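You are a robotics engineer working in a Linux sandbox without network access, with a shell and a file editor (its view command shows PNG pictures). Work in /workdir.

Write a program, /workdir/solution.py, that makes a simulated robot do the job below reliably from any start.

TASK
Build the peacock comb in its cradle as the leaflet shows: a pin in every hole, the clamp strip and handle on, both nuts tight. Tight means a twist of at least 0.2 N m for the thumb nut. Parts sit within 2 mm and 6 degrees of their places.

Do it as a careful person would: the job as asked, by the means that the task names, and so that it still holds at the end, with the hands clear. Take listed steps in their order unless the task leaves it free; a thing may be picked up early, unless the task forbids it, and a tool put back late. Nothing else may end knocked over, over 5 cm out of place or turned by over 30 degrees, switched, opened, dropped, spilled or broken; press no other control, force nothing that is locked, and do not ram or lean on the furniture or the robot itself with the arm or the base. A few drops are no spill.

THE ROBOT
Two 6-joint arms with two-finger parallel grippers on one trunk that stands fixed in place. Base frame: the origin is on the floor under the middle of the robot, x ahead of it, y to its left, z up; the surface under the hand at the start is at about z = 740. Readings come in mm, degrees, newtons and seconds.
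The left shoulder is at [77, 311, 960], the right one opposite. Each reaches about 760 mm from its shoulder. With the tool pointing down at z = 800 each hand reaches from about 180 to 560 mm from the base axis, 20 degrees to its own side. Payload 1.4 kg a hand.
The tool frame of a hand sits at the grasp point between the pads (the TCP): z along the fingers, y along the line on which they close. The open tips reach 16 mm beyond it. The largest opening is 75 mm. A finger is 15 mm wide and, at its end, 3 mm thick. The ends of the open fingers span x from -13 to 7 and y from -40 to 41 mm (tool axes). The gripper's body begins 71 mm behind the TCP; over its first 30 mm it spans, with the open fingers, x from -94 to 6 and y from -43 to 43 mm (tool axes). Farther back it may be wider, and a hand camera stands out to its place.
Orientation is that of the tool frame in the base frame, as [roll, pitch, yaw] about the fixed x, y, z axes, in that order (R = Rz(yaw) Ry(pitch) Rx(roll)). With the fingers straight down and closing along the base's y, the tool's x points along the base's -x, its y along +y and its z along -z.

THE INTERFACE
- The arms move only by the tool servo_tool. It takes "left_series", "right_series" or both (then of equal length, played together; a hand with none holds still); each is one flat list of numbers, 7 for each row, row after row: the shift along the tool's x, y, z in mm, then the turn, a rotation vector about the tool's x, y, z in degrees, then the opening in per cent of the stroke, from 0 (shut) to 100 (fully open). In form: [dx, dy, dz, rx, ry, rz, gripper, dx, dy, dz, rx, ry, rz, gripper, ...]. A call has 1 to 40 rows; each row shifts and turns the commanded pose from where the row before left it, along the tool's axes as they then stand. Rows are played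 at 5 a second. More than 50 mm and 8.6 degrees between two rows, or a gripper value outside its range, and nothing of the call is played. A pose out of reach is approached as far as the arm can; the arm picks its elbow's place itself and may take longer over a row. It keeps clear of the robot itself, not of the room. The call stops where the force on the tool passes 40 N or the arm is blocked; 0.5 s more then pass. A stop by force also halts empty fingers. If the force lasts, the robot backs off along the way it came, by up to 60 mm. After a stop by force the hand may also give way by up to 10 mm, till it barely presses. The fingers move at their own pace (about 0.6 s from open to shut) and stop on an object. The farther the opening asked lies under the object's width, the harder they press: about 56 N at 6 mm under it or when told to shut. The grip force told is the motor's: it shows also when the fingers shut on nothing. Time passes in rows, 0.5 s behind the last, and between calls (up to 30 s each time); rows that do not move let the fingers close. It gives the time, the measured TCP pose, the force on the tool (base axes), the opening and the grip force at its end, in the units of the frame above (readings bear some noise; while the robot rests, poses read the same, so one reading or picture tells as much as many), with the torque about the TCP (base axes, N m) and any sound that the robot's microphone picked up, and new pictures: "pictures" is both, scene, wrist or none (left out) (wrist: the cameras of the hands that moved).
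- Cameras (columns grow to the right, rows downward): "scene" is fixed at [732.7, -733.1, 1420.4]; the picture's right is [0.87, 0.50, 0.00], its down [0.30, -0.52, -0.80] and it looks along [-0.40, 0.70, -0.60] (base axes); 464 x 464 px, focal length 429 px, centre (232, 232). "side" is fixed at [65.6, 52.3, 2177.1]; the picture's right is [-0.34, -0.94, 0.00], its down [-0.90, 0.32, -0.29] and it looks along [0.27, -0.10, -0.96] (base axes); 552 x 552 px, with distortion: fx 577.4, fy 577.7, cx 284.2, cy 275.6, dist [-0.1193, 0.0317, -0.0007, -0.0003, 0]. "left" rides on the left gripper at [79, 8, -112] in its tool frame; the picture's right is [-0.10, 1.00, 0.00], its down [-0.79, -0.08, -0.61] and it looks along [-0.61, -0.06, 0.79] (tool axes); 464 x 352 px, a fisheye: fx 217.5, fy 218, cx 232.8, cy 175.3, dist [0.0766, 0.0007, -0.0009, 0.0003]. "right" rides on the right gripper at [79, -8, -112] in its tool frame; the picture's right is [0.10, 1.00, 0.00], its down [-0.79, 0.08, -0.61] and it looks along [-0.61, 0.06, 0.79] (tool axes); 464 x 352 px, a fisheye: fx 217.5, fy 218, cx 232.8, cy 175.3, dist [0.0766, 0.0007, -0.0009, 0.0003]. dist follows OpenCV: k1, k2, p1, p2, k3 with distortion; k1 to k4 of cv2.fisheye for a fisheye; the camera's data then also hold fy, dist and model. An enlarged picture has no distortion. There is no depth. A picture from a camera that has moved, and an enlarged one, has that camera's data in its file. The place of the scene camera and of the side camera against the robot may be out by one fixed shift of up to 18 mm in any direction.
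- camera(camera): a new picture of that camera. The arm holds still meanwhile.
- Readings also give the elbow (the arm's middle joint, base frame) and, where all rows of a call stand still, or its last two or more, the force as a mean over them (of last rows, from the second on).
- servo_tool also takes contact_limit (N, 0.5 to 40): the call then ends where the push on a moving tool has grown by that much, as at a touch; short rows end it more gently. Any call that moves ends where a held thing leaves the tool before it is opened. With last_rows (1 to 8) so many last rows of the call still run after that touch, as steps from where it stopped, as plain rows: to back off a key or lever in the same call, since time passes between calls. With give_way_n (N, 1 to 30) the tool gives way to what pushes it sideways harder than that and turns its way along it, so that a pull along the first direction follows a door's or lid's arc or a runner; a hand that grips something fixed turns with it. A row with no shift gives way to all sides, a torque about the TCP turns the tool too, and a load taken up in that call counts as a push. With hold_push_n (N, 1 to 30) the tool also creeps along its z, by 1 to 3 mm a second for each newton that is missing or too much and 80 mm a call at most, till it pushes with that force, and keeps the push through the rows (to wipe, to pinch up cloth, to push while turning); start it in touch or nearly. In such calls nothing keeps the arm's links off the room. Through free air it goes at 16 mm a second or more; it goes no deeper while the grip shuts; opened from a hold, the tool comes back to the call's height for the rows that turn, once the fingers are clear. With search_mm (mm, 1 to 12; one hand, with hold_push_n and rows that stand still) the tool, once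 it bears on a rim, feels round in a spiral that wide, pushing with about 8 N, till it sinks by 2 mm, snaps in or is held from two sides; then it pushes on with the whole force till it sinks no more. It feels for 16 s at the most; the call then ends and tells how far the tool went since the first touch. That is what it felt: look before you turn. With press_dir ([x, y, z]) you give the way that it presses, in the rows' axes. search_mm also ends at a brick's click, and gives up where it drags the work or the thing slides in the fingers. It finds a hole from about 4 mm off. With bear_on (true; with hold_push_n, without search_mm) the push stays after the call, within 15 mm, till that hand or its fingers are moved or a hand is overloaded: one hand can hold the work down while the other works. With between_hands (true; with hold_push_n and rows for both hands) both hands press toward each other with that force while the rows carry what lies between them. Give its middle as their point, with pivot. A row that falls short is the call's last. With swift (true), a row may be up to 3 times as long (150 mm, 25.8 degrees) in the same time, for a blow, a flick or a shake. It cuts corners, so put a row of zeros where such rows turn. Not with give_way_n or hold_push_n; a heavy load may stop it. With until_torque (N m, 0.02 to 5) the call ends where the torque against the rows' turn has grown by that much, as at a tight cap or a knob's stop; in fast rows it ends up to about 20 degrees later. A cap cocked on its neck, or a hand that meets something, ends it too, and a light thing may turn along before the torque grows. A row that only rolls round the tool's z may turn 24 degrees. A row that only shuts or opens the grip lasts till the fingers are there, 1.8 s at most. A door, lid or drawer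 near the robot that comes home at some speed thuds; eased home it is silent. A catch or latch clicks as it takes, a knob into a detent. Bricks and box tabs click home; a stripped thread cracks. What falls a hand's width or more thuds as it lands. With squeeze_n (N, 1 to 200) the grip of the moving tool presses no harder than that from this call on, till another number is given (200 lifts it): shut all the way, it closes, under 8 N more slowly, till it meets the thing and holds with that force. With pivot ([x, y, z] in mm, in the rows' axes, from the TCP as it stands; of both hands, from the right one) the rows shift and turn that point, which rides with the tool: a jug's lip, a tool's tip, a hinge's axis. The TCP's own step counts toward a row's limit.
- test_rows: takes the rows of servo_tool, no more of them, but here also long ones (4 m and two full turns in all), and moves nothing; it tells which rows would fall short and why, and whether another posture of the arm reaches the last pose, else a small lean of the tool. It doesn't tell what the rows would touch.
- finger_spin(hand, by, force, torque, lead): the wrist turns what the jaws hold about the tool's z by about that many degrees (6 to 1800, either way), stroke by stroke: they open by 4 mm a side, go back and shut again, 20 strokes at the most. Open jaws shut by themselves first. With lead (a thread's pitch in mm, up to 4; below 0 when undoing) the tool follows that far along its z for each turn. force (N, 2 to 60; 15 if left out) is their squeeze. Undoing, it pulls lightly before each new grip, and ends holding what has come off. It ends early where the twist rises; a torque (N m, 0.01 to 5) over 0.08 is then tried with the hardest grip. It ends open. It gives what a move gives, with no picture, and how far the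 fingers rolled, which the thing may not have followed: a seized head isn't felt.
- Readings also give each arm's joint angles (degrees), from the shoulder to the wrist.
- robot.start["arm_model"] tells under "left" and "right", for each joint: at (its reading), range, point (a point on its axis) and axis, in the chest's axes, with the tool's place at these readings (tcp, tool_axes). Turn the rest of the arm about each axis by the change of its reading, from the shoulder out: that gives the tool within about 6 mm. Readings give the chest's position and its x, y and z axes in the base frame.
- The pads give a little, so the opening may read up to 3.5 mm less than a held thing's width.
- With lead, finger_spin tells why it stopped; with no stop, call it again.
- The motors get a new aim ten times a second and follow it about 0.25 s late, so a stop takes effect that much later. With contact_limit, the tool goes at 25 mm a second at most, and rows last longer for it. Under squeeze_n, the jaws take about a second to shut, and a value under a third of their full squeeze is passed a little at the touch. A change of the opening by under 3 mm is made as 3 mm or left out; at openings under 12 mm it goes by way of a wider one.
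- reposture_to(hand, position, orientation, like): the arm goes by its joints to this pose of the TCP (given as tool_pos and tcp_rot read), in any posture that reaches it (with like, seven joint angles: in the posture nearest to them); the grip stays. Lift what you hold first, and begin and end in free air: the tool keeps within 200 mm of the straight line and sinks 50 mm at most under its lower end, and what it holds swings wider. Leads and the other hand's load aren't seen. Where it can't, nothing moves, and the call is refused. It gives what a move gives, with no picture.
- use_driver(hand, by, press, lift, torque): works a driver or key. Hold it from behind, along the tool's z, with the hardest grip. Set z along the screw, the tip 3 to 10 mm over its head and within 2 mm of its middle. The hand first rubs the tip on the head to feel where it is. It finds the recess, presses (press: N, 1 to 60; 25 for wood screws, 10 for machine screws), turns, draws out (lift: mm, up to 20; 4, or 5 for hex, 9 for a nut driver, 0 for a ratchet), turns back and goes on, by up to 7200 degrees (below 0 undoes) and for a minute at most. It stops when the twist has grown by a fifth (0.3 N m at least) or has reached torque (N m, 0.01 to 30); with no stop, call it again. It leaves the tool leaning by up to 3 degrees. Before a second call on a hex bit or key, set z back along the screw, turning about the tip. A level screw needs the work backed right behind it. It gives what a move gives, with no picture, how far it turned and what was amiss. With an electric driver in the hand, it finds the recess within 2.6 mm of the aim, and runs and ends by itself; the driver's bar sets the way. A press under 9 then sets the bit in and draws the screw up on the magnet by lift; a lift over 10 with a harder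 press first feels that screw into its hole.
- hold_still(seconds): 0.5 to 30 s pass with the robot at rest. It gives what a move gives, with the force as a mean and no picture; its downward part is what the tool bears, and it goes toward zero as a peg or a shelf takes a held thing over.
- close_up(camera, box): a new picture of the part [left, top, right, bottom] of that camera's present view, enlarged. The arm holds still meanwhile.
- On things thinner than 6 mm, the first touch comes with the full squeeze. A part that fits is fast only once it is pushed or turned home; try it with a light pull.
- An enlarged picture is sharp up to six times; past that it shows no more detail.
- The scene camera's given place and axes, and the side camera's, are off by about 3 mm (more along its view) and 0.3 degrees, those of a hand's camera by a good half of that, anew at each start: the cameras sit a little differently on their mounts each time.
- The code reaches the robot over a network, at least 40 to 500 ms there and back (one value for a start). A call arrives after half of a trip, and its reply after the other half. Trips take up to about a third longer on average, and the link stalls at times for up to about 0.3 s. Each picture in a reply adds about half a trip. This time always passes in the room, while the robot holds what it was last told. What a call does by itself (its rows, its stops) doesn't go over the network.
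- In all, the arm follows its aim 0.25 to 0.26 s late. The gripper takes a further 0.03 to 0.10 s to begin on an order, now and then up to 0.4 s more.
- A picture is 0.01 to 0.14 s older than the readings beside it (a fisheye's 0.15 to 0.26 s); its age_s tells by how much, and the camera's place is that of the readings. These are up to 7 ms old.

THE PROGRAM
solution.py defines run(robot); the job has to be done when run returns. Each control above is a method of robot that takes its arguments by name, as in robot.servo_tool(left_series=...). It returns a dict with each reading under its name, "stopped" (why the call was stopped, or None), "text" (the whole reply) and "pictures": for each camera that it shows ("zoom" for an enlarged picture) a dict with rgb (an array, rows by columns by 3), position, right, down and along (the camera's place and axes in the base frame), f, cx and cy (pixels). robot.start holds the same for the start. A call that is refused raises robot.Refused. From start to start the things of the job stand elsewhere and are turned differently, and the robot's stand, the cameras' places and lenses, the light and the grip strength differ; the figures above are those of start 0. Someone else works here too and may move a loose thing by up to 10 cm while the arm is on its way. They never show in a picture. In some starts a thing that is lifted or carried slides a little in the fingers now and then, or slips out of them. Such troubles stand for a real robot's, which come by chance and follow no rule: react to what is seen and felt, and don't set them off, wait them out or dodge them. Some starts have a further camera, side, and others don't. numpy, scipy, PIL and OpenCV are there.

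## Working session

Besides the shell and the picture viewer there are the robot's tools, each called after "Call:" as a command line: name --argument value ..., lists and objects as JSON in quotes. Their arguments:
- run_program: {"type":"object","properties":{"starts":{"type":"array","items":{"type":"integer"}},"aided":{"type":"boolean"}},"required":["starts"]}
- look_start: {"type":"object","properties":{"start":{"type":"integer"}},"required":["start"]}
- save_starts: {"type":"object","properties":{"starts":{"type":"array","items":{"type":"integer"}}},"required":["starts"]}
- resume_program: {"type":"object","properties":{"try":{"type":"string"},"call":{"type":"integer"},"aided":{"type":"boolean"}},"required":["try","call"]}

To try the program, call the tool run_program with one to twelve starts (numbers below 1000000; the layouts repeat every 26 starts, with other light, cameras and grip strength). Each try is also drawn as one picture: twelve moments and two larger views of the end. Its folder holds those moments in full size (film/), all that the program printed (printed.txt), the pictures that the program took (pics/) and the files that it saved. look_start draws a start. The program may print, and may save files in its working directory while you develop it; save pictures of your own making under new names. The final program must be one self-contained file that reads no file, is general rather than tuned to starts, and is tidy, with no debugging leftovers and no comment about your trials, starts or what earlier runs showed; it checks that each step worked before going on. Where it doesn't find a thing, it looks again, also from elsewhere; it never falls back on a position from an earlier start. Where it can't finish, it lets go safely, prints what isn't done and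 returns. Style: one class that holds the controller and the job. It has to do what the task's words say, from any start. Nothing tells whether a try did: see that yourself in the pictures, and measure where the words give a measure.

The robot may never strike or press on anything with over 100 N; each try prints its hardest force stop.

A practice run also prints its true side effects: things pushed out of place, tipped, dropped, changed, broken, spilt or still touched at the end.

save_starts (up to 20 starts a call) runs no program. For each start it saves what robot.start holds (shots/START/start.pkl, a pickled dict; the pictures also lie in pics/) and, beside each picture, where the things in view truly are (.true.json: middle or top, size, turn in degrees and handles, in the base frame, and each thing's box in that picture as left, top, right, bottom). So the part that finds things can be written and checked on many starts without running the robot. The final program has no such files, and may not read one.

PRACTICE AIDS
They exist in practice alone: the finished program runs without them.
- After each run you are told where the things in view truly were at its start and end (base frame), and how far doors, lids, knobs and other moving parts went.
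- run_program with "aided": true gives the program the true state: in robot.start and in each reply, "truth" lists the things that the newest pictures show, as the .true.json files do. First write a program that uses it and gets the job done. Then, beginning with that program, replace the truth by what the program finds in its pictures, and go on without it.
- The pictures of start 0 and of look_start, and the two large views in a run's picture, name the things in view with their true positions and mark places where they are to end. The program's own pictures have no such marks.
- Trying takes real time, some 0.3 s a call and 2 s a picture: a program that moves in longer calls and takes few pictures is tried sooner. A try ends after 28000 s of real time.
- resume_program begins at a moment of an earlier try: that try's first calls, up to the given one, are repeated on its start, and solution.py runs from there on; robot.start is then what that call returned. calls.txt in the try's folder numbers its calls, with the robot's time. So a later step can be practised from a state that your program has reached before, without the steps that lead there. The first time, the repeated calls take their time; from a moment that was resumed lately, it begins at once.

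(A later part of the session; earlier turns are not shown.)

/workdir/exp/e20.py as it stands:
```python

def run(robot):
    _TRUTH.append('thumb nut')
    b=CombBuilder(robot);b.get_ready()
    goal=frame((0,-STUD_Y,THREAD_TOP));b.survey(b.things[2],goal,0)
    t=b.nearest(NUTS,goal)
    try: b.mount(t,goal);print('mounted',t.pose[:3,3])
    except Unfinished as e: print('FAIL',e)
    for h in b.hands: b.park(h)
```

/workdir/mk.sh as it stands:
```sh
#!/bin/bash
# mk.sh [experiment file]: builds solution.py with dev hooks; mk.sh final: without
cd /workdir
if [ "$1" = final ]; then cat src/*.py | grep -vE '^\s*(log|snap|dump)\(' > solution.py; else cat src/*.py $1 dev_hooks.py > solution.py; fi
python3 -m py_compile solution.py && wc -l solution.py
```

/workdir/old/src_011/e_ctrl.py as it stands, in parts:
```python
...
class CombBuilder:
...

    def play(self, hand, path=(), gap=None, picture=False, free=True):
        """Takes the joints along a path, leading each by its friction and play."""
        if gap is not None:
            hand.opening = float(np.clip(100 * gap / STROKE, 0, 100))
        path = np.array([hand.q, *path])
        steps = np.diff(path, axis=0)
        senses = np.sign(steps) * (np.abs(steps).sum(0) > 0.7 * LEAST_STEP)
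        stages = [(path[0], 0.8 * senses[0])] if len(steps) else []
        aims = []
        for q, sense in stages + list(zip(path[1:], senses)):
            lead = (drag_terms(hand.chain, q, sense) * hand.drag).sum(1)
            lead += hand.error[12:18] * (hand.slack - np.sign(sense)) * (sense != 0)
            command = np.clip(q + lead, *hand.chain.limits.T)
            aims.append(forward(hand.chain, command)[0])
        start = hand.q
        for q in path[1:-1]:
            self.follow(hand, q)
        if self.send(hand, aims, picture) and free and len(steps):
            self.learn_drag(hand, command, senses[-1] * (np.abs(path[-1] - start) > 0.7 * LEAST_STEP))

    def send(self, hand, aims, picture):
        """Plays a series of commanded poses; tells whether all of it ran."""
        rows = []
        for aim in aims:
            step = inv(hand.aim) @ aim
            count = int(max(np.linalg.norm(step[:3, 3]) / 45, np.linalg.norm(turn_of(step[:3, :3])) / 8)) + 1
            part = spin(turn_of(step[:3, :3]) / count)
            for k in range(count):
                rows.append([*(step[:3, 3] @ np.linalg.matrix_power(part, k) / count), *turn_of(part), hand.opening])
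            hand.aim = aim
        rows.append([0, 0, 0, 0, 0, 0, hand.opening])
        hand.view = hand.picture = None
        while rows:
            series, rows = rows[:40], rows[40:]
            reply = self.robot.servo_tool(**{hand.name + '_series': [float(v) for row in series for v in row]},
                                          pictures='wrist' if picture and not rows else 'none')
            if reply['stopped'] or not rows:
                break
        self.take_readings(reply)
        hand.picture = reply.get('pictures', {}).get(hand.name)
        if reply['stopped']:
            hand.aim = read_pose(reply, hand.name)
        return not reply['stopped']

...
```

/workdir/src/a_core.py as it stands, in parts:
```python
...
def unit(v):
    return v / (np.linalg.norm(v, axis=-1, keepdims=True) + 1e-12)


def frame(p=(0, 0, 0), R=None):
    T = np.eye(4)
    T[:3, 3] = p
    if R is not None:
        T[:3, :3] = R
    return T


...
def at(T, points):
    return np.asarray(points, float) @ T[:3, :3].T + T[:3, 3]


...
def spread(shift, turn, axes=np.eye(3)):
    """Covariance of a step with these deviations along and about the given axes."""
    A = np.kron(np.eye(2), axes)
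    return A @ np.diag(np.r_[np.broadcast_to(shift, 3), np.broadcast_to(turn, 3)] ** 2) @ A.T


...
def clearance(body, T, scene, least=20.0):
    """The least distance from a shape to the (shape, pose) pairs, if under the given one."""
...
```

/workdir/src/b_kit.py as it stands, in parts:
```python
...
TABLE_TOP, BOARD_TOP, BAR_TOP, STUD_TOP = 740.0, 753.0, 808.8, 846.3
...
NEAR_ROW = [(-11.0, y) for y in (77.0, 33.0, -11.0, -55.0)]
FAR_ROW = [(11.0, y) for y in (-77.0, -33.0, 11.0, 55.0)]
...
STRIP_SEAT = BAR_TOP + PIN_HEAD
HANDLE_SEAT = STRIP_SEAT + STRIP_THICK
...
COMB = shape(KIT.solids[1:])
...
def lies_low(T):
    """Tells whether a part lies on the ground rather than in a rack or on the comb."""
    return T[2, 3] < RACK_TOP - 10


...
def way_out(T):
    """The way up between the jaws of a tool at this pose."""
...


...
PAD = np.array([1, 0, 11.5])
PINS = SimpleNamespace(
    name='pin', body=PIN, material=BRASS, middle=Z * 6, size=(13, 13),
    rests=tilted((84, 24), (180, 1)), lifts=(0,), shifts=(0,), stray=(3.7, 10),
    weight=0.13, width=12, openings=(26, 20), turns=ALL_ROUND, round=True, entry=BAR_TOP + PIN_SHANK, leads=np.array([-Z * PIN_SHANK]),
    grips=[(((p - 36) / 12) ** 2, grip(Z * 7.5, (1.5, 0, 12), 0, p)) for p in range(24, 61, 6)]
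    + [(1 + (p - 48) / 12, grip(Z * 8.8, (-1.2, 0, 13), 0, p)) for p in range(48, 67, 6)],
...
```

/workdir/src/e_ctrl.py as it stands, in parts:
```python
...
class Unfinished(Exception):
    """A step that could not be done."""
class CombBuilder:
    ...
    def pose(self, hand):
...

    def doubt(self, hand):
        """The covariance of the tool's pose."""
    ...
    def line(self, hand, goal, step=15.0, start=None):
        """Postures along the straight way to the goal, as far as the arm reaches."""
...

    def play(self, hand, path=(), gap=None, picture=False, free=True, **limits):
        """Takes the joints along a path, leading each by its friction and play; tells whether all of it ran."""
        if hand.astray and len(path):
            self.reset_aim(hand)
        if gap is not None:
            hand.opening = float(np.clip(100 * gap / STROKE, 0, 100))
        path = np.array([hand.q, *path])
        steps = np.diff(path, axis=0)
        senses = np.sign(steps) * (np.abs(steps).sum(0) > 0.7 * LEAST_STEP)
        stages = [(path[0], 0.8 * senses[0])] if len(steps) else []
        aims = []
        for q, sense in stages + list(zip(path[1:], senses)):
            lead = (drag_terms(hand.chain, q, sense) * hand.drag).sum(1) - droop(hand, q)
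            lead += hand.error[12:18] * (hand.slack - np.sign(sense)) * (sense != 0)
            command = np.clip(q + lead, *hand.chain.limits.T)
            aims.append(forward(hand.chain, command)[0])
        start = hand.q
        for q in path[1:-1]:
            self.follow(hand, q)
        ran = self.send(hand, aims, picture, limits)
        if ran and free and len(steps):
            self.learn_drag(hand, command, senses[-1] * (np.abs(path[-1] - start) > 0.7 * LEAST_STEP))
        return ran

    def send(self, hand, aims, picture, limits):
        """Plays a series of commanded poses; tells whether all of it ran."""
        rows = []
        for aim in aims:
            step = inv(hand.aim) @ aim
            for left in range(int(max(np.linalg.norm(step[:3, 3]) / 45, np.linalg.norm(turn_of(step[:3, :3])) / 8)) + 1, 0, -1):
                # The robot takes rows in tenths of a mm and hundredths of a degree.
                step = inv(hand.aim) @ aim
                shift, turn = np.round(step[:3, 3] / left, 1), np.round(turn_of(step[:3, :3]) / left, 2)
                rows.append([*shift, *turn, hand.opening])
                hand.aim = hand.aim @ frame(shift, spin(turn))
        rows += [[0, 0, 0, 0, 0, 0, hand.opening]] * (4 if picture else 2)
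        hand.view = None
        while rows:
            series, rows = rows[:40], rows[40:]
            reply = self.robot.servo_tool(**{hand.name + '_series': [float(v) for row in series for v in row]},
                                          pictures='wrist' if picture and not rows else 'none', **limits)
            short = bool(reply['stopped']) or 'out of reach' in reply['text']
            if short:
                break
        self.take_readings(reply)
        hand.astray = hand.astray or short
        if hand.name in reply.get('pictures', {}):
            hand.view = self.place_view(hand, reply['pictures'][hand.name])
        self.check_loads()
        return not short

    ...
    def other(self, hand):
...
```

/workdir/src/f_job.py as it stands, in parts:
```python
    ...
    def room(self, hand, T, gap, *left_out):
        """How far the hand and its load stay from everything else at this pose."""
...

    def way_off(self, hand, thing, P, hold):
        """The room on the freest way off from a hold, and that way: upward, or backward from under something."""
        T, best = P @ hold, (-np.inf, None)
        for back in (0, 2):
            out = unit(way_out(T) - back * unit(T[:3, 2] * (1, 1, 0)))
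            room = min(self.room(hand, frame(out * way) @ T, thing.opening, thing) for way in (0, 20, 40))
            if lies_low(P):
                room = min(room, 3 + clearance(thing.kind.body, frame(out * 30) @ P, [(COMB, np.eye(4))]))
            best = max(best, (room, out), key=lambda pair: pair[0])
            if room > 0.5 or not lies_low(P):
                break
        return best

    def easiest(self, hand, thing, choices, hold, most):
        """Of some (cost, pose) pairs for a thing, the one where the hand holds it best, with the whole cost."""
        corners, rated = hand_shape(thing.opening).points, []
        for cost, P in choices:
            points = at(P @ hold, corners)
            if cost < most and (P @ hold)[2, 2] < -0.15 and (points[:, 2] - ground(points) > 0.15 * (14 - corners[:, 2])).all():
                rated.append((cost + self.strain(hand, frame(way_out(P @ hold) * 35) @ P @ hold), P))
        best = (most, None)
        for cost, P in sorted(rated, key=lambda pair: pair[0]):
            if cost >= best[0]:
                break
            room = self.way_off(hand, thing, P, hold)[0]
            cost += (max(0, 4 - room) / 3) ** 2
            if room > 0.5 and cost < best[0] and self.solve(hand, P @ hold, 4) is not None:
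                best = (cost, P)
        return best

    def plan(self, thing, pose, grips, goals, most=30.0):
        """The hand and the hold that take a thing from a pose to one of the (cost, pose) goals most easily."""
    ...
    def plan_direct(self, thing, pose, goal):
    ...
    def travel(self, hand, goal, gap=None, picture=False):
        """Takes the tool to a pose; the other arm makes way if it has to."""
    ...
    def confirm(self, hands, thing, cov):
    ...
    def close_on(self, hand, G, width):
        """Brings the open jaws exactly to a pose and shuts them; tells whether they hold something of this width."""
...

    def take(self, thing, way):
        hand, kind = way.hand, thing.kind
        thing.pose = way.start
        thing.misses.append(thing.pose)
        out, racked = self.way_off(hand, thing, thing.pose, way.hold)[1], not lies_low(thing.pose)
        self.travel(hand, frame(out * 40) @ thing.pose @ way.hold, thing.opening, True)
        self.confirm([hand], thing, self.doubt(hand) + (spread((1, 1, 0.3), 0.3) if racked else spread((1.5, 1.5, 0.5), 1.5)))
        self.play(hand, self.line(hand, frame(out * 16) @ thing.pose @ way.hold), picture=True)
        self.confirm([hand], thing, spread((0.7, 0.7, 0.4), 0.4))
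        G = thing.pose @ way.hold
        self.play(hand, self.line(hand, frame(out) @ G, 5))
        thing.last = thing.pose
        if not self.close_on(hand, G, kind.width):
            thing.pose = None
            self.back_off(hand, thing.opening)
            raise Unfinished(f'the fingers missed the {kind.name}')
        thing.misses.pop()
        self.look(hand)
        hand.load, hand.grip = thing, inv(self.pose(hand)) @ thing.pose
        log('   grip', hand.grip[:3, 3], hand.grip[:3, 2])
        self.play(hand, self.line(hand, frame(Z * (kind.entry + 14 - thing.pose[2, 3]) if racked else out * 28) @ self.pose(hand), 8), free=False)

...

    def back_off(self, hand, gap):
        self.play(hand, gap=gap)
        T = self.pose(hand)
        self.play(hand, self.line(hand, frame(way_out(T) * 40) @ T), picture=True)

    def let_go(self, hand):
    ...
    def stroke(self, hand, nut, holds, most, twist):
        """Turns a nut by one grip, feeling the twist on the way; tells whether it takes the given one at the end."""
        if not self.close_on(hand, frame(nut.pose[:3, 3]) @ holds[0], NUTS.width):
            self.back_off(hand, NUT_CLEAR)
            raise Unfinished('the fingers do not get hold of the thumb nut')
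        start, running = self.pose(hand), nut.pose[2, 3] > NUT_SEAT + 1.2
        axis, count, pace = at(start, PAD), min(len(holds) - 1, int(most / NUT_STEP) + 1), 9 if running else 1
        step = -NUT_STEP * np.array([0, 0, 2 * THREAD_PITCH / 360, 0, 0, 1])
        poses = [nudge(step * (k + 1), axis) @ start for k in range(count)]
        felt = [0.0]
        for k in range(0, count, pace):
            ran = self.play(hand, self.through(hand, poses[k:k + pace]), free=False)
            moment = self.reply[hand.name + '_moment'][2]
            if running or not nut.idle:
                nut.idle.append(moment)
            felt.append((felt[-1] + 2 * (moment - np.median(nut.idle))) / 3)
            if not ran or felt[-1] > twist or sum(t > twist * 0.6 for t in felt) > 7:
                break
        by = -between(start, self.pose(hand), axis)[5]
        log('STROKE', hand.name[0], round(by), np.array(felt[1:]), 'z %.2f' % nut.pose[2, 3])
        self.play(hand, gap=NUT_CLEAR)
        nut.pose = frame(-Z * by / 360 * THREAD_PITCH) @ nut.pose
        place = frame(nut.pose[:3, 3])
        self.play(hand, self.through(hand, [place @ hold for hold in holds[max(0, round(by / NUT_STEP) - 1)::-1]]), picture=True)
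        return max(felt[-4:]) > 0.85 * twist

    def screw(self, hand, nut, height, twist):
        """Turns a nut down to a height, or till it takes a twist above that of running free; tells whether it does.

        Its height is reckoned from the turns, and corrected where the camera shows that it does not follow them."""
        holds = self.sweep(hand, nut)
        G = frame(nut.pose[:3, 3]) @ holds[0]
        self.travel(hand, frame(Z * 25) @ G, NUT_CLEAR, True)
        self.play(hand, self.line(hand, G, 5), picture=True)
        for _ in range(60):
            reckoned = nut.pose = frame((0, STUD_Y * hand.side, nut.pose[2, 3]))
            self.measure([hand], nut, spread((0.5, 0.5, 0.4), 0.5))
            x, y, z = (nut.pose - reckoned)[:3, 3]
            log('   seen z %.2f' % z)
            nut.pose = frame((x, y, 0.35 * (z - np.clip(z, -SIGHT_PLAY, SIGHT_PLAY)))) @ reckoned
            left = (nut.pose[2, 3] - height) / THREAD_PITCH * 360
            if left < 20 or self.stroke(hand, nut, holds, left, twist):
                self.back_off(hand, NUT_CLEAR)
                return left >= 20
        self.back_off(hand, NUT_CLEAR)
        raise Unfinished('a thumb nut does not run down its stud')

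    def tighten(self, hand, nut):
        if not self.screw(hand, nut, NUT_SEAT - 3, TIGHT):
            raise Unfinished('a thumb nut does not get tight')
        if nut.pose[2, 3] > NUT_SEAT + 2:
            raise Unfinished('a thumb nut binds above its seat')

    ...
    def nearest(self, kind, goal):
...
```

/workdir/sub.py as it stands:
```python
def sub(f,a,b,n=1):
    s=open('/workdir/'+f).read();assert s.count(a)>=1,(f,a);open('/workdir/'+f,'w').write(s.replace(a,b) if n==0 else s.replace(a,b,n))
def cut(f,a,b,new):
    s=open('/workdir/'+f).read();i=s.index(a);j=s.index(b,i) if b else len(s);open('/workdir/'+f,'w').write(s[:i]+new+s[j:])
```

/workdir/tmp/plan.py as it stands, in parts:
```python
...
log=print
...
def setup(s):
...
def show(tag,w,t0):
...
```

```bash
cd /workdir; cp -r src old/src_048; cat > tmp/fix1.py <<'E'
exec(open('/workdir/sub.py').read())
f='src/e_ctrl.py'
sub(f,"picture=False, free=True, **limits):","picture=False, free=True):")
sub(f,"ran = self.send(hand, aims, picture, limits)","ran = self.send(hand, aims, picture)")
sub(f,"def send(self, hand, aims, picture, limits):","def send(self, hand, aims, picture):")
sub(f,"else 'none', **limits)","else 'none')")
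sub(f,"        hand.astray = hand.astray or short\n","        hand.astray |= short\n        self.other(hand).astray |= bool(reply['stopped'])\n")
f='src/f_job.py'
cut(f,"    def way_off(","    def easiest(",'''    def way_off(self, hand, thing, P, hold):
        """The room on the freest way off from a hold, and that way: upward, or backward from under something."""
        T, best = P @ hold, (-np.inf, None)
        for back in (0, 2):
            out = unit(way_out(T) - back * unit(T[:3, 2] * (1, 1, 0)))
            rooms = [self.room(hand, frame(out * way) @ T, thing.opening, thing) - lies_low(P) * way / 15 for way in (0, 13, 26, 40)]
            if lies_low(P):
                rooms.append(3 + clearance(thing.kind.body, frame(out * 30) @ P, [(COMB, np.eye(4))]))
            best = max(best, (min(rooms), out), key=lambda pair: pair[0])
            if best[0] >= min(4, rooms[0]) or not lies_low(P):
                break
        return best

''')
cut(f,"    def take(self, thing, way):","        thing.misses.pop()",'''    def close_in(self, hand, thing, hold, out, distance, picture=False):
        """Takes the open jaws a step nearer to their hold, and away again if something is in the way."""
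        T, drag = frame(out * distance) @ thing.pose @ hold, hand.drag.copy()
        self.play(hand, self.line(hand, T, 15 if distance > 10 else 5), picture=picture)
        if np.linalg.norm(self.pose(hand)[:3, 3] - T[:3, 3]) > 7:
            hand.drag = drag
            self.back_off(hand, thing.opening, out)
            raise Unfinished(f'the fingers do not get to the {thing.kind.name}')

    def take(self, thing, way):
        hand, kind = way.hand, thing.kind
        thing.pose = way.start
        thing.misses.append(thing.pose)
        out, racked = self.way_off(hand, thing, thing.pose, way.hold)[1], not lies_low(thing.pose)
        self.travel(hand, frame(out * 40) @ thing.pose @ way.hold, thing.opening, True)
        self.confirm([hand], thing, self.doubt(hand) + (spread((1, 1, 0.3), 0.3) if racked else spread((1.5, 1.5, 0.5), 1.5)))
        self.close_in(hand, thing, way.hold, out, 28)
        self.close_in(hand, thing, way.hold, out, 16, True)
        self.confirm([hand], thing, spread((0.7, 0.7, 0.4), 0.4))
        self.close_in(hand, thing, way.hold, out, 1)
        thing.last = thing.pose
        if not self.close_on(hand, thing.pose @ way.hold, kind.width):
            thing.pose = None
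            self.back_off(hand, thing.opening, out)
            raise Unfinished(f'the fingers missed the {kind.name}')
''')
sub(f,'''    def back_off(self, hand, gap):
        self.play(hand, gap=gap)
        T = self.pose(hand)
        self.play(hand, self.line(hand, frame(way_out(T) * 40) @ T), picture=True)
''','''    def back_off(self, hand, gap, out=None):
        self.play(hand, gap=gap)
        T = self.pose(hand)
        self.play(hand, self.line(hand, frame(40 * (way_out(T) if out is None else out)) @ T), picture=True)
''')
sub(f,'''            if not ran or felt[-1] > twist or sum(t > twist * 0.6 for t in felt) > 7:
''','''            slipping = np.linalg.norm((at(self.pose(hand), PAD) - axis)[:2]) > 3.2
            if not ran or slipping or felt[-1] > twist or sum(t > twist * 0.6 for t in felt) > 7:
''')
E
python3 tmp/fix1.py; sed -n '/def stroke/,/def nearest/p' src/f_job.py | head -5
```

```text
    def stroke(self, hand, nut, holds, most, twist):
        """Turns a nut by one grip, feeling the twist on the way; tells whether it takes the given one at the end."""
        if not self.close_on(hand, frame(nut.pose[:3, 3]) @ holds[0], NUTS.width):
            self.back_off(hand, NUT_CLEAR)
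            raise Unfinished('the fingers do not get hold of the thumb nut')
```

```bash
cd /workdir; cat > tmp/fix2.py <<'E'
exec(open('/workdir/sub.py').read())
f='src/f_job.py'
sub(f,"    def screw(self, hand, nut, height, twist):\n","    def turn_down(self, hand, nut, height, twist):\n")
sub(f,"    def tighten(self, hand, nut):\n",'''    def screw(self, hand, nut, height, twist):
        """Turns a nut down, with fresh tries from other postures after a mishap."""
        for _ in range(2):
            with suppress(Unfinished):
                return self.turn_down(hand, nut, height, twist)
            log('MISHAP screw')
            hand.troubles.append(hand.q)
            hand.astray = True
        return self.turn_down(hand, nut, height, twist)

    def tighten(self, hand, nut):
''')
E
python3 tmp/fix2.py; time python3 tmp/plan.py cht 24 22 1 3 4 9 2>&1 | cut -c1-200; cat tmp/cover.py
```

```text
START 24 30.0
   clamp strip [-105.  200.] tilt 0 left 4.4 pick [ 0.   -0.59 -0.81] put [ 0.   -0.59 -0.81] x [-0.   0.8 -0.6] [-0.   0.8 -0.6] at [  0.   0. 821.] [0. 0. 1.] 1.0s
   handle [-152. -276.] tilt 0 right 2.9 pick [-0.02 -0.55 -0.84] put [ 0.22  0.5  -0.84] x [-0.4  0.8 -0.5] [ 0.1 -0.9 -0.5] at [  0.   0. 829.] [0. 0. 1.] 1.7s
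   thumb nut [-169.   -3.] tilt 0 left 0.0 pick [ 0.26 -0.26 -0.93] put [ 0.36 -0.1  -0.93] x [-0.7  0.7 -0.4] [-0.9  0.2 -0.4] at [  0. 108. 838.] [0. 0. 1.] 0.4s
   thumb nut [  -8. -161.] tilt 0 NONE 2.6s
     detour NONE 34.6s
START 22 130.0
   clamp strip [-105.  200.] tilt 0 left 2.7 pick [-0.    0.41 -0.91] put [ 0.   -0.41 -0.91] x [ 0.  -0.9 -0.4] [-0.   0.9 -0.4] at [  0.   0. 821.] [0. 0. 1.] 0.4s
   handle [-109. -334.] tilt 0 left 3.5 pick [ 0.38 -0.49 -0.78] put [ 0.21 -0.59 -0.78] x [-0.1  0.8 -0.6] [ 0.2  0.8 -0.6] at [  0.   0. 829.] [0. 0. 1.] 2.3s
   thumb nut [-38. 332.] tilt 0 left 0.0 pick [ 0.36  0.1  -0.93] put [ 0.36 -0.1  -0.93] x [-0.9 -0.2 -0.4] [-0.9  0.2 -0.4] at [  0. 108. 838.] [0. 0. 1.] 0.3s
   thumb nut [ -31. -343.] tilt 0 right 1.3 pick [ 0.54  0.14 -0.83] put [ 0.48  0.28 -0.83] x [-0.8 -0.2 -0.6] [-0.7 -0.4 -0.6] at [   0. -108.  838.] [0. 0. 1.] 1.4s
START 1 -20.0
   clamp strip [-105.  200.] tilt 0 right 4.7 pick [-0.    0.67 -0.74] put [-0.    0.67 -0.74] x [ 0.  -0.7 -0.7] [ 0.  -0.7 -0.7] at [  0.   0. 821.] [0. 0. 1.] 1.7s
   handle [ -58. -411.] tilt 117 NONE 0.0s
     detour right 2.4 pick [ 0.02  0.12 -0.99] put [ 0.24 -0.   -0.97] x [-1.   0.1 -0. ] [ 0. -1.  0.] at [-139.  -90.  770.] [ 0.99 -0.   -0.1 ] 8.4s
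   handle [-139.  -90.] tilt 96 right 5.8 pick [-0.27  0.26 -0.93] put [ 0.95  0.26 -0.17] x [-0.1 -1.  -0.2] [ 0.3 -1.  -0. ] at [  0.   0. 829.] [0. 0. 1.] 0.3s
     detour NONE 7.5s
   thumb nut [-175.  222.] tilt 0 left 0.3 pick [ 0.36 -0.1  -0.93] put [ 0.32 -0.19 -0.93] x [-0.9  0.2 -0.4] [-0.8  0.5 -0.4] at [  0. 108. 838.] [0. 0. 1.] 1.0s
   thumb nut [ -16. -183.] tilt 0 right 0.2 pick [ 0.36 -0.1  -0.93] put [ 0.36  0.1  -0.93] x [-0.9  0.2 -0.4] [-0.9 -0.2 -0.4] at [   0. -108.  838.] [0. 0. 1.] 0.3s
START 3 30.0
   clamp strip [-105.  200.] tilt 0 left 4.4 pick [ 0.   -0.59 -0.81] put [ 0.   -0.59 -0.81] x [-0.   0.8 -0.6] [-0.   0.8 -0.6] at [  0.   0. 821.] [0. 0. 1.] 1.2s
   handle [ -75. -355.] tilt 0 right 3.2 pick [-0.22 -0.5  -0.84] put [ 0.22  0.5  -0.84] x [-0.1  0.9 -0.5] [ 0.1 -0.9 -0.5] at [  0.   0. 829.] [0. 0. 1.] 1.7s
   thumb nut [-163.  230.] tilt 0 left 0.0 pick [ 0.36 -0.1  -0.93] put [ 0.36 -0.1  -0.93] x [-0.9  0.2 -0.4] [-0.9  0.2 -0.4] at [  0. 108. 838.] [0. 0. 1.] 0.3s
   thumb nut [-174. -154.] tilt 0 right 0.3 pick [ 0.41  0.23 -0.88] put [ 0.41  0.23 -0.88] x [-0.8 -0.4 -0.5] [-0.8 -0.4 -0.5] at [   0. -108.  838.] [0. 0. 1.] 1.2s
START 4 -20.0
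   clamp strip [-105.  200.] tilt 0 right 4.7 pick [-0.    0.67 -0.74] put [-0.    0.67 -0.74] x [ 0.  -0.7 -0.7] [ 0.  -0.7 -0.7] at [  0.   0. 821.] [0. 0. 1.] 1.7s
   handle [-105. -200.] tilt 0 right 2.1 pick [ 0.24  0.41 -0.88] put [ 0.24  0.41 -0.88] x [ 0.1 -0.9 -0.4] [ 0.1 -0.9 -0.4] at [  0.   0. 829.] [0. 0. 1.] 0.8s
   thumb nut [-184.  -99.] tilt 53 left 8.9 pick [ 0.03 -0.2  -0.98] put [ 0.68 -0.39 -0.62] x [1.  0.2 0. ] [-0.5  0.3 -0.8] at [  0. 108. 838.] [0. 0. 1.] 0.3s
     detour right 2.3 pick [ 0.19  0.   -0.98] put [ 0.28 -0.48 -0.83] x [-1.   0.  -0.2] [ 0.4 -0.7  0.6] at [-106.  -89.  755.] [ 0.07 -0.12  0.99] 11.9s
   thumb nut [-105.  -90.] tilt 0 left 0.3 pick [ 0.33 -0.33 -0.88] put [ 0.41 -0.23 -0.88] x [-0.6  0.6 -0.5] [-0.8  0.4 -0.5] at [  0. 108. 838.] [0. 0. 1.] 1.4s
   thumb nut [ -45. -105.] tilt 0 right 2.8 pick [ 0.62 -0.17 -0.77] put [ 0.62  0.17 -0.77] x [-0.7  0.2 -0.6] [-0.7 -0.2 -0.6] at [   0. -108.  838.] [0. 0. 1.] 2.5s
START 9 80.0
   clamp strip [-105.  200.] tilt 0 left 3.4 pick [ 0.   -0.5  -0.87] put [ 0.   -0.5  -0.87] x [-0.   0.9 -0.5] [-0.   0.9 -0.5] at [  0.   0. 821.] [0. 0. 1.] 0.7s
   handle [ -66. -315.] tilt 0 right 3.4 pick [ 0.67  0.29 -0.68] put [ 0.68  0.26 -0.68] x [ 0.2 -1.  -0.2] [ 0.2 -1.  -0.2] at [  0.   0. 829.] [0. 0. 1.] 2.1s
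   thumb nut [-194.   -1.] tilt 0 NONE 0.3s
     detour left 1.0 pick [ 0.1   0.   -0.99] put [ 0.1   0.   -0.99] x [-1.   0.  -0.1] [-1.   0.  -0.1] at [-105.  180.  754.] [0. 0. 1.] 11.6s
   thumb nut [-105.  180.] tilt 0 left 0.0 pick [ 0.37  0.   -0.93] put [ 0.36 -0.1  -0.93] x [-0.9  0.  -0.4] [-0.9  0.2 -0.4] at [  0. 108. 838.] [0. 0. 1.] 0.3s
   thumb nut [-175.  234.] tilt 0 left 1.9 pick [ 0.48  0.28 -0.83] put [ 0.48 -0.28 -0.83] x [-0.7 -0.4 -0.6] [-0.7  0.4 -0.6] at [   0. -108.  838.] [0. 0. 1.] 1.3s
exec(open('tmp/plan.py').read().split("if __name__")[0])
s,sg=int(sys.argv[1]),int(sys.argv[2])
b,y0=setup(s)
for hole in NEAR_ROW+FAR_ROW:
    g=frame((*hole,BAR_TOP));t=b.nearest(PINS,g);t.pose=g;t.loose=False
b.things[0].pose=frame(Z*STRIP_SEAT);b.things[1].pose=frame(Z*HANDLE_SEAT);b.things[3].pose=None;t=b.things[2]
holds=sorted([g for g in NUTS.spare_grips if g[1][2,2]<-0.6 and g[0]==0 and g[1][0,2]>-0.1],key=lambda g:-g[1][0,2])
print('y0',y0,len(holds));ys=list(range(0,420*sg,30*sg));print('    ',''.join('%5d'%y for y in ys))
for x in (-40,-30,-20,-10,0,10,20,30,40,50,60,70):
    row=''
    for y in ys:
        t.pose=P=frame((x,y,753))
        if clearance(NUT,frame(Z*1.5)@P,b.scene(t))<0.5: row+='    #';continue
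        starts=[(0,P@frame(R=R)) for R in NUTS.turns];best=99
        for t.opening in NUTS.openings:
          for c,hold in holds:
            for h in b.hands:
                cost,S=b.easiest(h,t,starts,hold,min(best,30))
                if S is not None: best=cost
            if best<4: break
          if best<99: break
        row+='%4d%s'%(best,' ' if t.opening>40 else 'n') if best<99 else '    -'
    print('%4d'%x,row,flush=True)
real	1m43.805s
user	1m43.472s
sys	0m0.114s
```

```bash
cd /workdir; cat > tmp/gap2.py <<'E'
__name__='x';exec(open('/workdir/tmp/plan.py').read())
b,y0=setup(24)
for hole in NEAR_ROW+FAR_ROW:
    g=frame((*hole,BAR_TOP));t=b.nearest(PINS,g);t.pose=g;t.loose=False
b.things[0].pose=frame(Z*STRIP_SEAT);b.things[1].pose=frame(Z*HANDLE_SEAT);b.things[3].pose=None
t=b.things[2];goal=frame((0,-108,838))
for p in ((-8,-161),(-8.7,-161.5),(-7.5,-160.3),(-7,-162),(-9,-160)):
    t.pose=frame((*p,753));t.opening=31;t0=time.time()
    w=b.plan_direct(t,t.pose,goal);show(str(p),w,t0)
    if w:
        r,out=b.way_off(w.hand,t,w.start,w.hold);T=w.start@w.hold
        print('     room %.1f'%r,out,[round(b.room(w.hand,frame(out*k)@T,31,t),1) for k in range(0,45,4)])
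E
python3 tmp/gap2.py
```

```text
   (-8, -161) right 3.0 pick [ 0.62  0.17 -0.77] put [ 0.56  0.32 -0.77] x [-0.7 -0.2 -0.6] [-0.7 -0.4 -0.6] at [   0. -108.  838.] [0. 0. 1.] 2.1s
     room 1.4 [-0.86 -0.23  0.45] [np.float64(1.4), np.float64(2.9), np.float64(3.8), np.float64(5.0), np.float64(6.2), np.float64(7.3), np.float64(8.6), np.float64(9.5), np.float64(10.8), np.float64(12.6), np.float64(14.2), np.float64(16.3)]
   (-8.7, -161.5) right 2.8 pick [ 0.62  0.17 -0.77] put [ 0.56  0.32 -0.77] x [-0.7 -0.2 -0.6] [-0.7 -0.4 -0.6] at [   0. -108.  838.] [0. 0. 1.] 2.0s
     room 1.8 [-0.86 -0.23  0.45] [np.float64(1.8), np.float64(3.4), np.float64(4.3), np.float64(5.5), np.float64(6.4), np.float64(7.6), np.float64(9.1), np.float64(10.0), np.float64(10.9), np.float64(12.6), np.float64(14.5), np.float64(16.8)]
   (-7.5, -160.3) right 3.1 pick [ 0.62  0.17 -0.77] put [ 0.56  0.32 -0.77] x [-0.7 -0.2 -0.6] [-0.7 -0.4 -0.6] at [   0. -108.  838.] [0. 0. 1.] 2.2s
     room 1.2 [-0.86 -0.23  0.45] [np.float64(1.2), np.float64(2.2), np.float64(3.4), np.float64(4.6), np.float64(5.5), np.float64(6.9), np.float64(7.9), np.float64(9.0), np.float64(10.8), np.float64(12.6), np.float64(13.6), np.float64(15.6)]
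   (-7, -162) right 4.3 pick [ 0.69  0.19 -0.69] put [ 0.62  0.36 -0.69] x [-0.7 -0.2 -0.7] [-0.6 -0.3 -0.7] at [   0. -108.  838.] [0. 0. 1.] 2.4s
     room 2.5 [-0.86 -0.23  0.45] [np.float64(2.5), np.float64(5.0), np.float64(5.9), np.float64(6.8), np.float64(8.0), np.float64(8.9), np.float64(10.1), np.float64(11.5), np.float64(12.4), np.float64(13.4), np.float64(15.5), np.float64(16.2)]
   (-9, -160) right 3.3 pick [ 0.62  0.17 -0.77] put [ 0.56  0.32 -0.77] x [-0.7 -0.2 -0.6] [-0.7 -0.4 -0.6] at [   0. -108.  838.] [0. 0. 1.] 2.1s
     room 0.9 [0. 0. 1.] [np.float64(0.9), np.float64(1.7), np.float64(3.1), np.float64(3.9), np.float64(4.0), np.float64(4.0), np.float64(3.9), np.float64(3.9), np.float64(4.0), np.float64(4.0), np.float64(4.0), np.float64(3.9)]
```

```bash
cd /workdir; (python3 tmp/cover.py 24 -1 > tmp/cover_a.txt 2>&1 &) ; nproc; ./mk.sh exp/e20.py
```

```text
2
1681 solution.py
```

Call:
run_program --starts '[24,50,76,102]' --aided true

```text
start 24: the program ran to its end; ended at 235 s after 97 calls; force stops 0; side effects: none; picture: runs/049_start24/film.png
truly, at the start (base frame, mm): comb pin middle [531.0, 230.0, 788.0], turned -90.0 degrees; comb pin middle [531.0, 272.0, 788.0], turned -90.0 degrees; comb pin middle [531.0, 314.0, 788.0], turned -90.0 degrees; comb pin middle [531.0, 356.0, 788.0], turned -90.0 degrees; comb pin middle [531.0, -170.0, 788.0], turned -90.0 degrees; comb pin middle [531.0, -212.0, 788.0], turned -90.0 degrees; comb pin middle [531.0, -254.0, 788.0], turned -90.0 degrees; comb pin middle [531.0, -296.0, 788.0], turned -90.0 degrees; clamp strip middle [406.0, 230.0, 765.0], turned -90.0 degrees; comb handle middle [359.0, -246.0, 775.0], turned 112.0 degrees; thumb nut middle [503.0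, -131.0, 760.0], turned -30.0 degrees; thumb nut middle [342.0, 27.0, 760.0], turned 90.0 degrees
truly, at the end (base frame, mm): comb pin middle [531.0, 230.0, 788.0], turned -90.0 degrees; comb pin middle [531.0, 272.0, 788.0], turned -90.0 degrees; comb pin middle [531.0, 314.0, 788.0], turned -90.0 degrees; comb pin middle [531.0, 356.0, 788.0], turned -90.0 degrees; comb pin middle [531.0, -170.0, 788.0], turned -90.0 degrees; comb pin middle [531.0, -212.0, 788.0], turned -90.0 degrees; comb pin middle [531.0, -254.0, 788.0], turned -90.0 degrees; comb pin middle [531.0, -296.0, 788.0], turned -90.0 degrees; clamp strip middle [406.0, 230.0, 765.0], turned -90.0 degrees; comb handle middle [358.0, -246.0, 775.0], turned 113.0 degrees; thumb nut middle [510.0, -78.0, 845.0], turned -13.0 degrees; thumb nut middle [342.0, 27.0, 760.0], turned 90.0 degrees
mounted [  -0.1  -108.1   837.54]

start 50: the program ran to its end; ended at 196 s after 94 calls; force stops 0; side effects: none; picture: runs/049_start50/film.png
truly, at the start (base frame, mm): comb pin middle [531.0, 230.0, 788.0], turned -90.0 degrees; comb pin middle [531.0, 272.0, 788.0], turned -90.0 degrees; comb pin middle [531.0, 314.0, 788.0], turned -90.0 degrees; comb pin middle [531.0, 356.0, 788.0], turned -90.0 degrees; comb pin middle [531.0, -170.0, 788.0], turned -90.0 degrees; comb pin middle [531.0, -212.0, 788.0], turned -90.0 degrees; comb pin middle [531.0, -254.0, 788.0], turned -90.0 degrees; comb pin middle [531.0, -296.0, 788.0], turned -90.0 degrees; clamp strip middle [406.0, 230.0, 765.0], turned -90.0 degrees; comb handle middle [359.0, -246.0, 775.0], turned 112.0 degrees; thumb nut middle [503.0, -131.0, 760.0], turned -30.0 degrees; thumb nut middle [342.0, 27.0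, 760.0], turned 90.0 degrees; comb bar middle [511.0, 30.0, 821.0], turned -90.0 degrees; kit board middle [481.0, 30.0, 773.0], turned -90.0 degrees
truly, at the end (base frame, mm): comb pin middle [531.0, 230.0, 788.0], turned -90.0 degrees; comb pin middle [531.0, 272.0, 788.0], turned -90.0 degrees; comb pin middle [531.0, 314.0, 788.0], turned -90.0 degrees; comb pin middle [531.0, 356.0, 788.0], turned -90.0 degrees; comb pin middle [531.0, -170.0, 788.0], turned -90.0 degrees; comb pin middle [531.0, -212.0, 788.0], turned -90.0 degrees; comb pin middle [531.0, -254.0, 788.0], turned -90.0 degrees; comb pin middle [531.0, -296.0, 788.0], turned -90.0 degrees; clamp strip middle [406.0, 230.0, 765.0], turned -90.0 degrees; comb handle middle [359.0, -246.0, 775.0], turned 112.0 degrees; thumb nut middle [512.0, -78.0, 845.0], turned -14.0 degrees; thumb nut middle [342.0, 27.0, 760.0], turned 90.0 degrees
mounted [   0.37 -107.79  837.88]

start 76: the program ran to its end; ended at 211 s after 90 calls; force stops 0; side effects: none; picture: runs/049_start76/film.png
truly, at the start (base frame, mm): comb pin middle [531.0, 230.0, 788.0], turned -90.0 degrees; comb pin middle [531.0, 272.0, 788.0], turned -90.0 degrees; comb pin middle [531.0, 314.0, 788.0], turned -90.0 degrees; comb pin middle [531.0, 356.0, 788.0], turned -90.0 degrees; comb pin middle [531.0, -170.0, 788.0], turned -90.0 degrees; comb pin middle [531.0, -212.0, 788.0], turned -90.0 degrees; comb pin middle [531.0, -254.0, 788.0], turned -90.0 degrees; comb pin middle [531.0, -296.0, 788.0], turned -90.0 degrees; clamp strip middle [406.0, 230.0, 765.0], turned -90.0 degrees; comb handle middle [359.0, -246.0, 775.0], turned 112.0 degrees; thumb nut middle [503.0, -131.0, 760.0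], turned -30.0 degrees; thumb nut middle [342.0, 27.0, 760.0], turned 90.0 degrees
truly, at the end (base frame, mm): comb pin middle [531.0, 230.0, 788.0], turned -90.0 degrees; comb pin middle [531.0, 272.0, 788.0], turned -90.0 degrees; comb pin middle [531.0, 314.0, 788.0], turned -90.0 degrees; comb pin middle [531.0, 356.0, 788.0], turned -90.0 degrees; comb pin middle [531.0, -170.0, 788.0], turned -90.0 degrees; comb pin middle [531.0, -212.0, 788.0], turned -90.0 degrees; comb pin middle [531.0, -254.0, 788.0], turned -90.0 degrees; comb pin middle [531.0, -296.0, 788.0], turned -90.0 degrees; clamp strip middle [406.0, 230.0, 765.0], turned -90.0 degrees; comb handle middle [359.0, -246.0, 775.0], turned 113.0 degrees; thumb nut middle [511.0, -78.0, 845.0], turned -15.0 degrees; thumb nut middle [342.0, 27.0, 760.0], turned 90.0 degrees
mounted [   0.26 -108.    837.68]

start 102: the program ran to its end; ended at 200 s after 83 calls; force stops 0; side effects: none; picture: runs/049_start102/film.png
truly, at the start (base frame, mm): comb pin middle [531.0, 230.0, 788.0], turned -90.0 degrees; comb pin middle [531.0, 272.0, 788.0], turned -90.0 degrees; comb pin middle [531.0, 314.0, 788.0], turned -90.0 degrees; comb pin middle [531.0, 356.0, 788.0], turned -90.0 degrees; comb pin middle [531.0, -170.0, 788.0], turned -90.0 degrees; comb pin middle [531.0, -212.0, 788.0], turned -90.0 degrees; comb pin middle [531.0, -254.0, 788.0], turned -90.0 degrees; comb pin middle [531.0, -296.0, 788.0], turned -90.0 degrees; clamp strip middle [406.0, 230.0, 765.0], turned -90.0 degrees; comb handle middle [359.0, -246.0, 775.0], turned 112.0 degrees; thumb nut middle [503.0, -131.0, 760.0], turned -30.0 degrees; thumb nut middle [342.0, 27.0, 760.0], turned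 90.0 degrees
truly, at the end (base frame, mm): comb pin middle [531.0, 230.0, 788.0], turned -90.0 degrees; comb pin middle [531.0, 272.0, 788.0], turned -90.0 degrees; comb pin middle [531.0, 314.0, 788.0], turned -90.0 degrees; comb pin middle [531.0, 356.0, 788.0], turned -90.0 degrees; comb pin middle [531.0, -170.0, 788.0], turned -90.0 degrees; comb pin middle [531.0, -212.0, 788.0], turned -90.0 degrees; comb pin middle [531.0, -254.0, 788.0], turned -90.0 degrees; comb pin middle [531.0, -296.0, 788.0], turned -90.0 degrees; clamp strip middle [406.0, 230.0, 765.0], turned -90.0 degrees; comb handle middle [359.0, -246.0, 775.0], turned 113.0 degrees; thumb nut middle [511.0, -78.0, 845.0], turned -15.0 degrees; thumb nut middle [342.0, 27.0, 760.0], turned 90.0 degrees
mounted [   0.01 -108.05  837.71]
```

```bash
cd /workdir; grep -hE "PLAN|MISHAP|!!" runs/049_*/dev.txt | cut -c1-160; cat tmp/cover_a.txt; grep -h MOVED runs/0[34]*/dev.txt | wc -l; for d in runs/0[34]*; do grep -H MOVED $d/dev.txt 2>/dev/null | head -3 | cut -c1-120; done | tail -70
```

```text
PLAN thumb nut DETOUR right 1.6207397438550233 31 [ 0.65  0.17 -0.74] [ 0.62  0.36 -0.69] [-105.  -90.  754.]
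PLAN thumb nut direct right 0.3546114236878771 42 [ 0.35  0.27 -0.9 ] [ 0.41  0.23 -0.88] [   0. -108.  838.]
PLAN thumb nut DETOUR right 2.098748451692539 31 [ 0.65  0.18 -0.74] [ 0.62  0.36 -0.69] [-105.  -90.  754.]
PLAN thumb nut direct right 0.2776072476515727 42 [ 0.32  0.22 -0.92] [ 0.41  0.23 -0.88] [   0. -108.  838.]
PLAN thumb nut DETOUR right 2.0579516636643524 31 [ 0.65  0.19 -0.74] [ 0.62  0.36 -0.69] [-105.  -90.  754.]
PLAN thumb nut direct right 0.29669925062098385 42 [ 0.33  0.25 -0.91] [ 0.41  0.23 -0.88] [   0. -108.  838.]
PLAN thumb nut DETOUR right 1.5350320245880433 31 [ 0.65  0.16 -0.74] [ 0.62  0.36 -0.69] [-105.  -90.  754.]
PLAN thumb nut direct right 0.3311145534633757 42 [ 0.37  0.27 -0.89] [ 0.41  0.23 -0.88] [   0. -108.  838.]
y0 30.0 7
         0  -30  -60  -90 -120 -150 -180 -210 -240 -270 -300 -330 -360 -390
 -40    0    0    0     #    #   0    0    0    0    0    0    0    0    0 
 -30    0     -   0     #    #   0    0    0    0    0    0    0    0    0 
 -20     #    -    #    #    #   0    0    0    0    0    0    0    0    0 
 -10     #    -    #    #    #    -   0    0    0    0    0    0    0    0 
   0     -    #    #    #    #    -    #   0    0    0    0     -    #   0 
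  10     #    #    -    #    #    -    #    -    -    -    -    #    #   0 
  20     #    #    -    #    #   3     #   1    1    2    2     #    #   0 
  30     -    -    -    #    #    -    #    -    -    -    -    #    #   0 
  40     -    -    -    #    #    -    #    -    -    -    -    -    #   0 
  50     -    -    -    -    -   7    1    3    2    2    2    2    1    0 
226
runs/043_start130/dev.txt:      MOVED thumb nut [456.0, -192.0, 760.0] -65.0 0
runs/043_start132/dev.txt:      MOVED thumb nut [360.0, -117.0, 760.0] -99.0 0
runs/043_start132/dev.txt:      MOVED thumb nut [462.0, -29.0, 784.0] 167.0 0
runs/043_start132/dev.txt:      MOVED thumb nut [402.0, -192.0, 760.0] -101.0 0
runs/043_start136/dev.txt:      MOVED thumb nut [336.0, 57.0, 760.0] 5.0 0
runs/043_start137/dev.txt:      MOVED thumb nut [406.0, 42.0, 760.0] -56.0 0
runs/043_start142/dev.txt:      MOVED thumb nut [318.0, 78.0, 749.0] 31.0 20
runs/043_start142/dev.txt:      MOVED thumb nut [317.0, 79.0, 776.0] 31.0 17
runs/043_start142/dev.txt:      MOVED thumb nut [407.0, 110.0, 781.0] 26.0 2
runs/043_start144/dev.txt:      MOVED thumb nut [407.0, -238.0, 760.0] -42.0 0
runs/043_start55/dev.txt:      MOVED thumb nut [348.0, 260.0, 760.0] -52.0 0
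runs/043_start81/dev.txt:      MOVED thumb nut [348.0, 260.0, 760.0] -52.0 0
runs/044_start115/dev.txt:      MOVED thumb nut [468.0, 231.0, 760.0] -166.0 0
runs/044_start130/dev.txt:      MOVED thumb nut [456.0, -192.0, 760.0] -65.0 0
runs/044_start144/dev.txt:      MOVED thumb nut [407.0, -238.0, 760.0] -42.0 0
runs/044_start156/dev.txt:      MOVED thumb nut [456.0, -192.0, 760.0] -65.0 0
runs/044_start157/dev.txt:      MOVED thumb nut [495.0, -203.0, 760.0] -40.0 0
runs/044_start157/dev.txt:      MOVED comb handle [394.0, -108.0, 772.0] 90.0 84
runs/044_start160/dev.txt:      MOVED thumb nut [321.0, -119.0, 752.0] 163.0 53
runs/044_start160/dev.txt:      MOVED thumb nut [320.0, -115.0, 779.0] 154.0 48
runs/044_start160/dev.txt:      MOVED thumb nut [407.0, -109.0, 782.0] -92.0 5
runs/044_start161/dev.txt:      MOVED thumb nut [469.0, 118.0, 760.0] -108.0 0
runs/044_start161/dev.txt:      MOVED thumb nut [314.0, 63.0, 779.0] 90.0 90
runs/044_start161/dev.txt:      MOVED thumb nut [404.0, -158.0, 782.0] 170.0 54
runs/044_start165/dev.txt:      MOVED thumb nut [317.0, 79.0, 747.0] -85.0 0
runs/044_start165/dev.txt:      MOVED thumb nut [317.0, 79.0, 775.0] -84.0 0
runs/044_start165/dev.txt:      MOVED thumb nut [456.0, 358.0, 781.0] -84.0 1
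runs/044_start168/dev.txt:      MOVED thumb nut [318.0, 78.0, 749.0] 31.0 20
runs/044_start168/dev.txt:      MOVED thumb nut [318.0, 78.0, 776.0] 31.0 16
runs/044_start168/dev.txt:      MOVED thumb nut [407.0, 109.0, 781.0] 26.0 1
runs/044_start81/dev.txt:      MOVED thumb nut [348.0, 260.0, 760.0] -52.0 0
runs/044_start81/dev.txt:      MOVED thumb nut [381.0, -169.0, 760.0] -176.0 0
runs/047_start102/dev.txt:      MOVED thumb nut [342.0, 27.0, 760.0] 90.0 0
runs/047_start22/dev.txt:      MOVED thumb nut [480.0, -213.0, 760.0] -125.0 0
runs/047_start24/dev.txt:      MOVED thumb nut [342.0, 27.0, 760.0] 90.0 0
runs/047_start48/dev.txt:      MOVED thumb nut [480.0, -213.0, 760.0] -125.0 0
runs/047_start50/dev.txt:      MOVED thumb nut [342.0, 27.0, 760.0] 90.0 0
runs/047_start76/dev.txt:      MOVED thumb nut [342.0, 27.0, 760.0] 90.0 0
runs/047_start76/dev.txt:      MOVED thumb nut [405.0, -58.0, 780.0] -15.0 2
runs/047_start76/dev.txt:      MOVED thumb nut [405.0, -60.0, 764.0] -15.0 0
runs/048_start20/dev.txt:      MOVED thumb nut [445.0, 14.0, 760.0] 38.0 0
runs/048_start21/dev.txt:      MOVED thumb nut [317.0, 107.0, 747.0] 40.0 0
runs/048_start21/dev.txt:      MOVED comb handle [406.0, -58.0, 781.0] 61.0 0
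runs/048_start21/dev.txt:      MOVED thumb nut [318.0, 108.0, 777.0] 41.0 1
runs/048_start22/dev.txt:      MOVED thumb nut [480.0, -213.0, 760.0] -125.0 0
runs/048_start22/dev.txt:      MOVED thumb nut [502.0, 376.0, 760.0] 35.0 0
runs/048_start24/dev.txt:      MOVED thumb nut [342.0, 27.0, 760.0] 90.0 0
runs/048_start24/dev.txt:      MOVED thumb nut [576.0, -120.0, 760.0] -25.0 0
runs/048_start43/dev.txt:      MOVED thumb nut [465.0, -136.0, 760.0] 36.0 0
runs/048_start43/dev.txt:      MOVED comb handle [297.0, -215.0, 779.0] 92.0 90
runs/048_start47/dev.txt:      MOVED thumb nut [317.0, 107.0, 747.0] 40.0 0
runs/048_start47/dev.txt:      MOVED thumb nut [317.0, 107.0, 775.0] 41.0 1
runs/048_start47/dev.txt:      MOVED thumb nut [455.0, 308.0, 782.0] 41.0 3
runs/048_start48/dev.txt:      MOVED thumb nut [480.0, -213.0, 760.0] -125.0 0
runs/048_start48/dev.txt:      MOVED thumb nut [547.0, 419.0, 760.0] 34.0 0
runs/048_start50/dev.txt:      MOVED thumb nut [342.0, 27.0, 760.0] 90.0 0
runs/048_start74/dev.txt:      MOVED thumb nut [480.0, -213.0, 760.0] -125.0 0
runs/048_start76/dev.txt:      MOVED thumb nut [342.0, 27.0, 760.0] 90.0 0
runs/049_start102/dev.txt:      MOVED thumb nut [342.0, 27.0, 760.0] 90.0 0
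runs/049_start102/dev.txt:      MOVED thumb nut [407.0, -60.0, 779.0] -14.0 1
runs/049_start102/dev.txt:      MOVED thumb nut [409.0, -59.0, 767.0] -14.0 0
runs/049_start24/dev.txt:      MOVED thumb nut [342.0, 27.0, 760.0] 90.0 0
runs/049_start24/dev.txt:      MOVED thumb nut [407.0, -58.0, 779.0] -15.0 1
runs/049_start24/dev.txt:      MOVED thumb nut [407.0, -60.0, 765.0] -15.0 0
runs/049_start50/dev.txt:      MOVED thumb nut [342.0, 27.0, 760.0] 90.0 0
runs/049_start50/dev.txt:      MOVED thumb nut [405.0, -60.0, 777.0] -15.0 1
runs/049_start50/dev.txt:      MOVED thumb nut [406.0, -60.0, 764.0] -15.0 0
runs/049_start76/dev.txt:      MOVED thumb nut [342.0, 27.0, 760.0] 90.0 0
runs/049_start76/dev.txt:      MOVED thumb nut [406.0, -61.0, 777.0] -14.0 2
runs/049_start76/dev.txt:      MOVED thumb nut [405.0, -60.0, 765.0] -14.0 0
```

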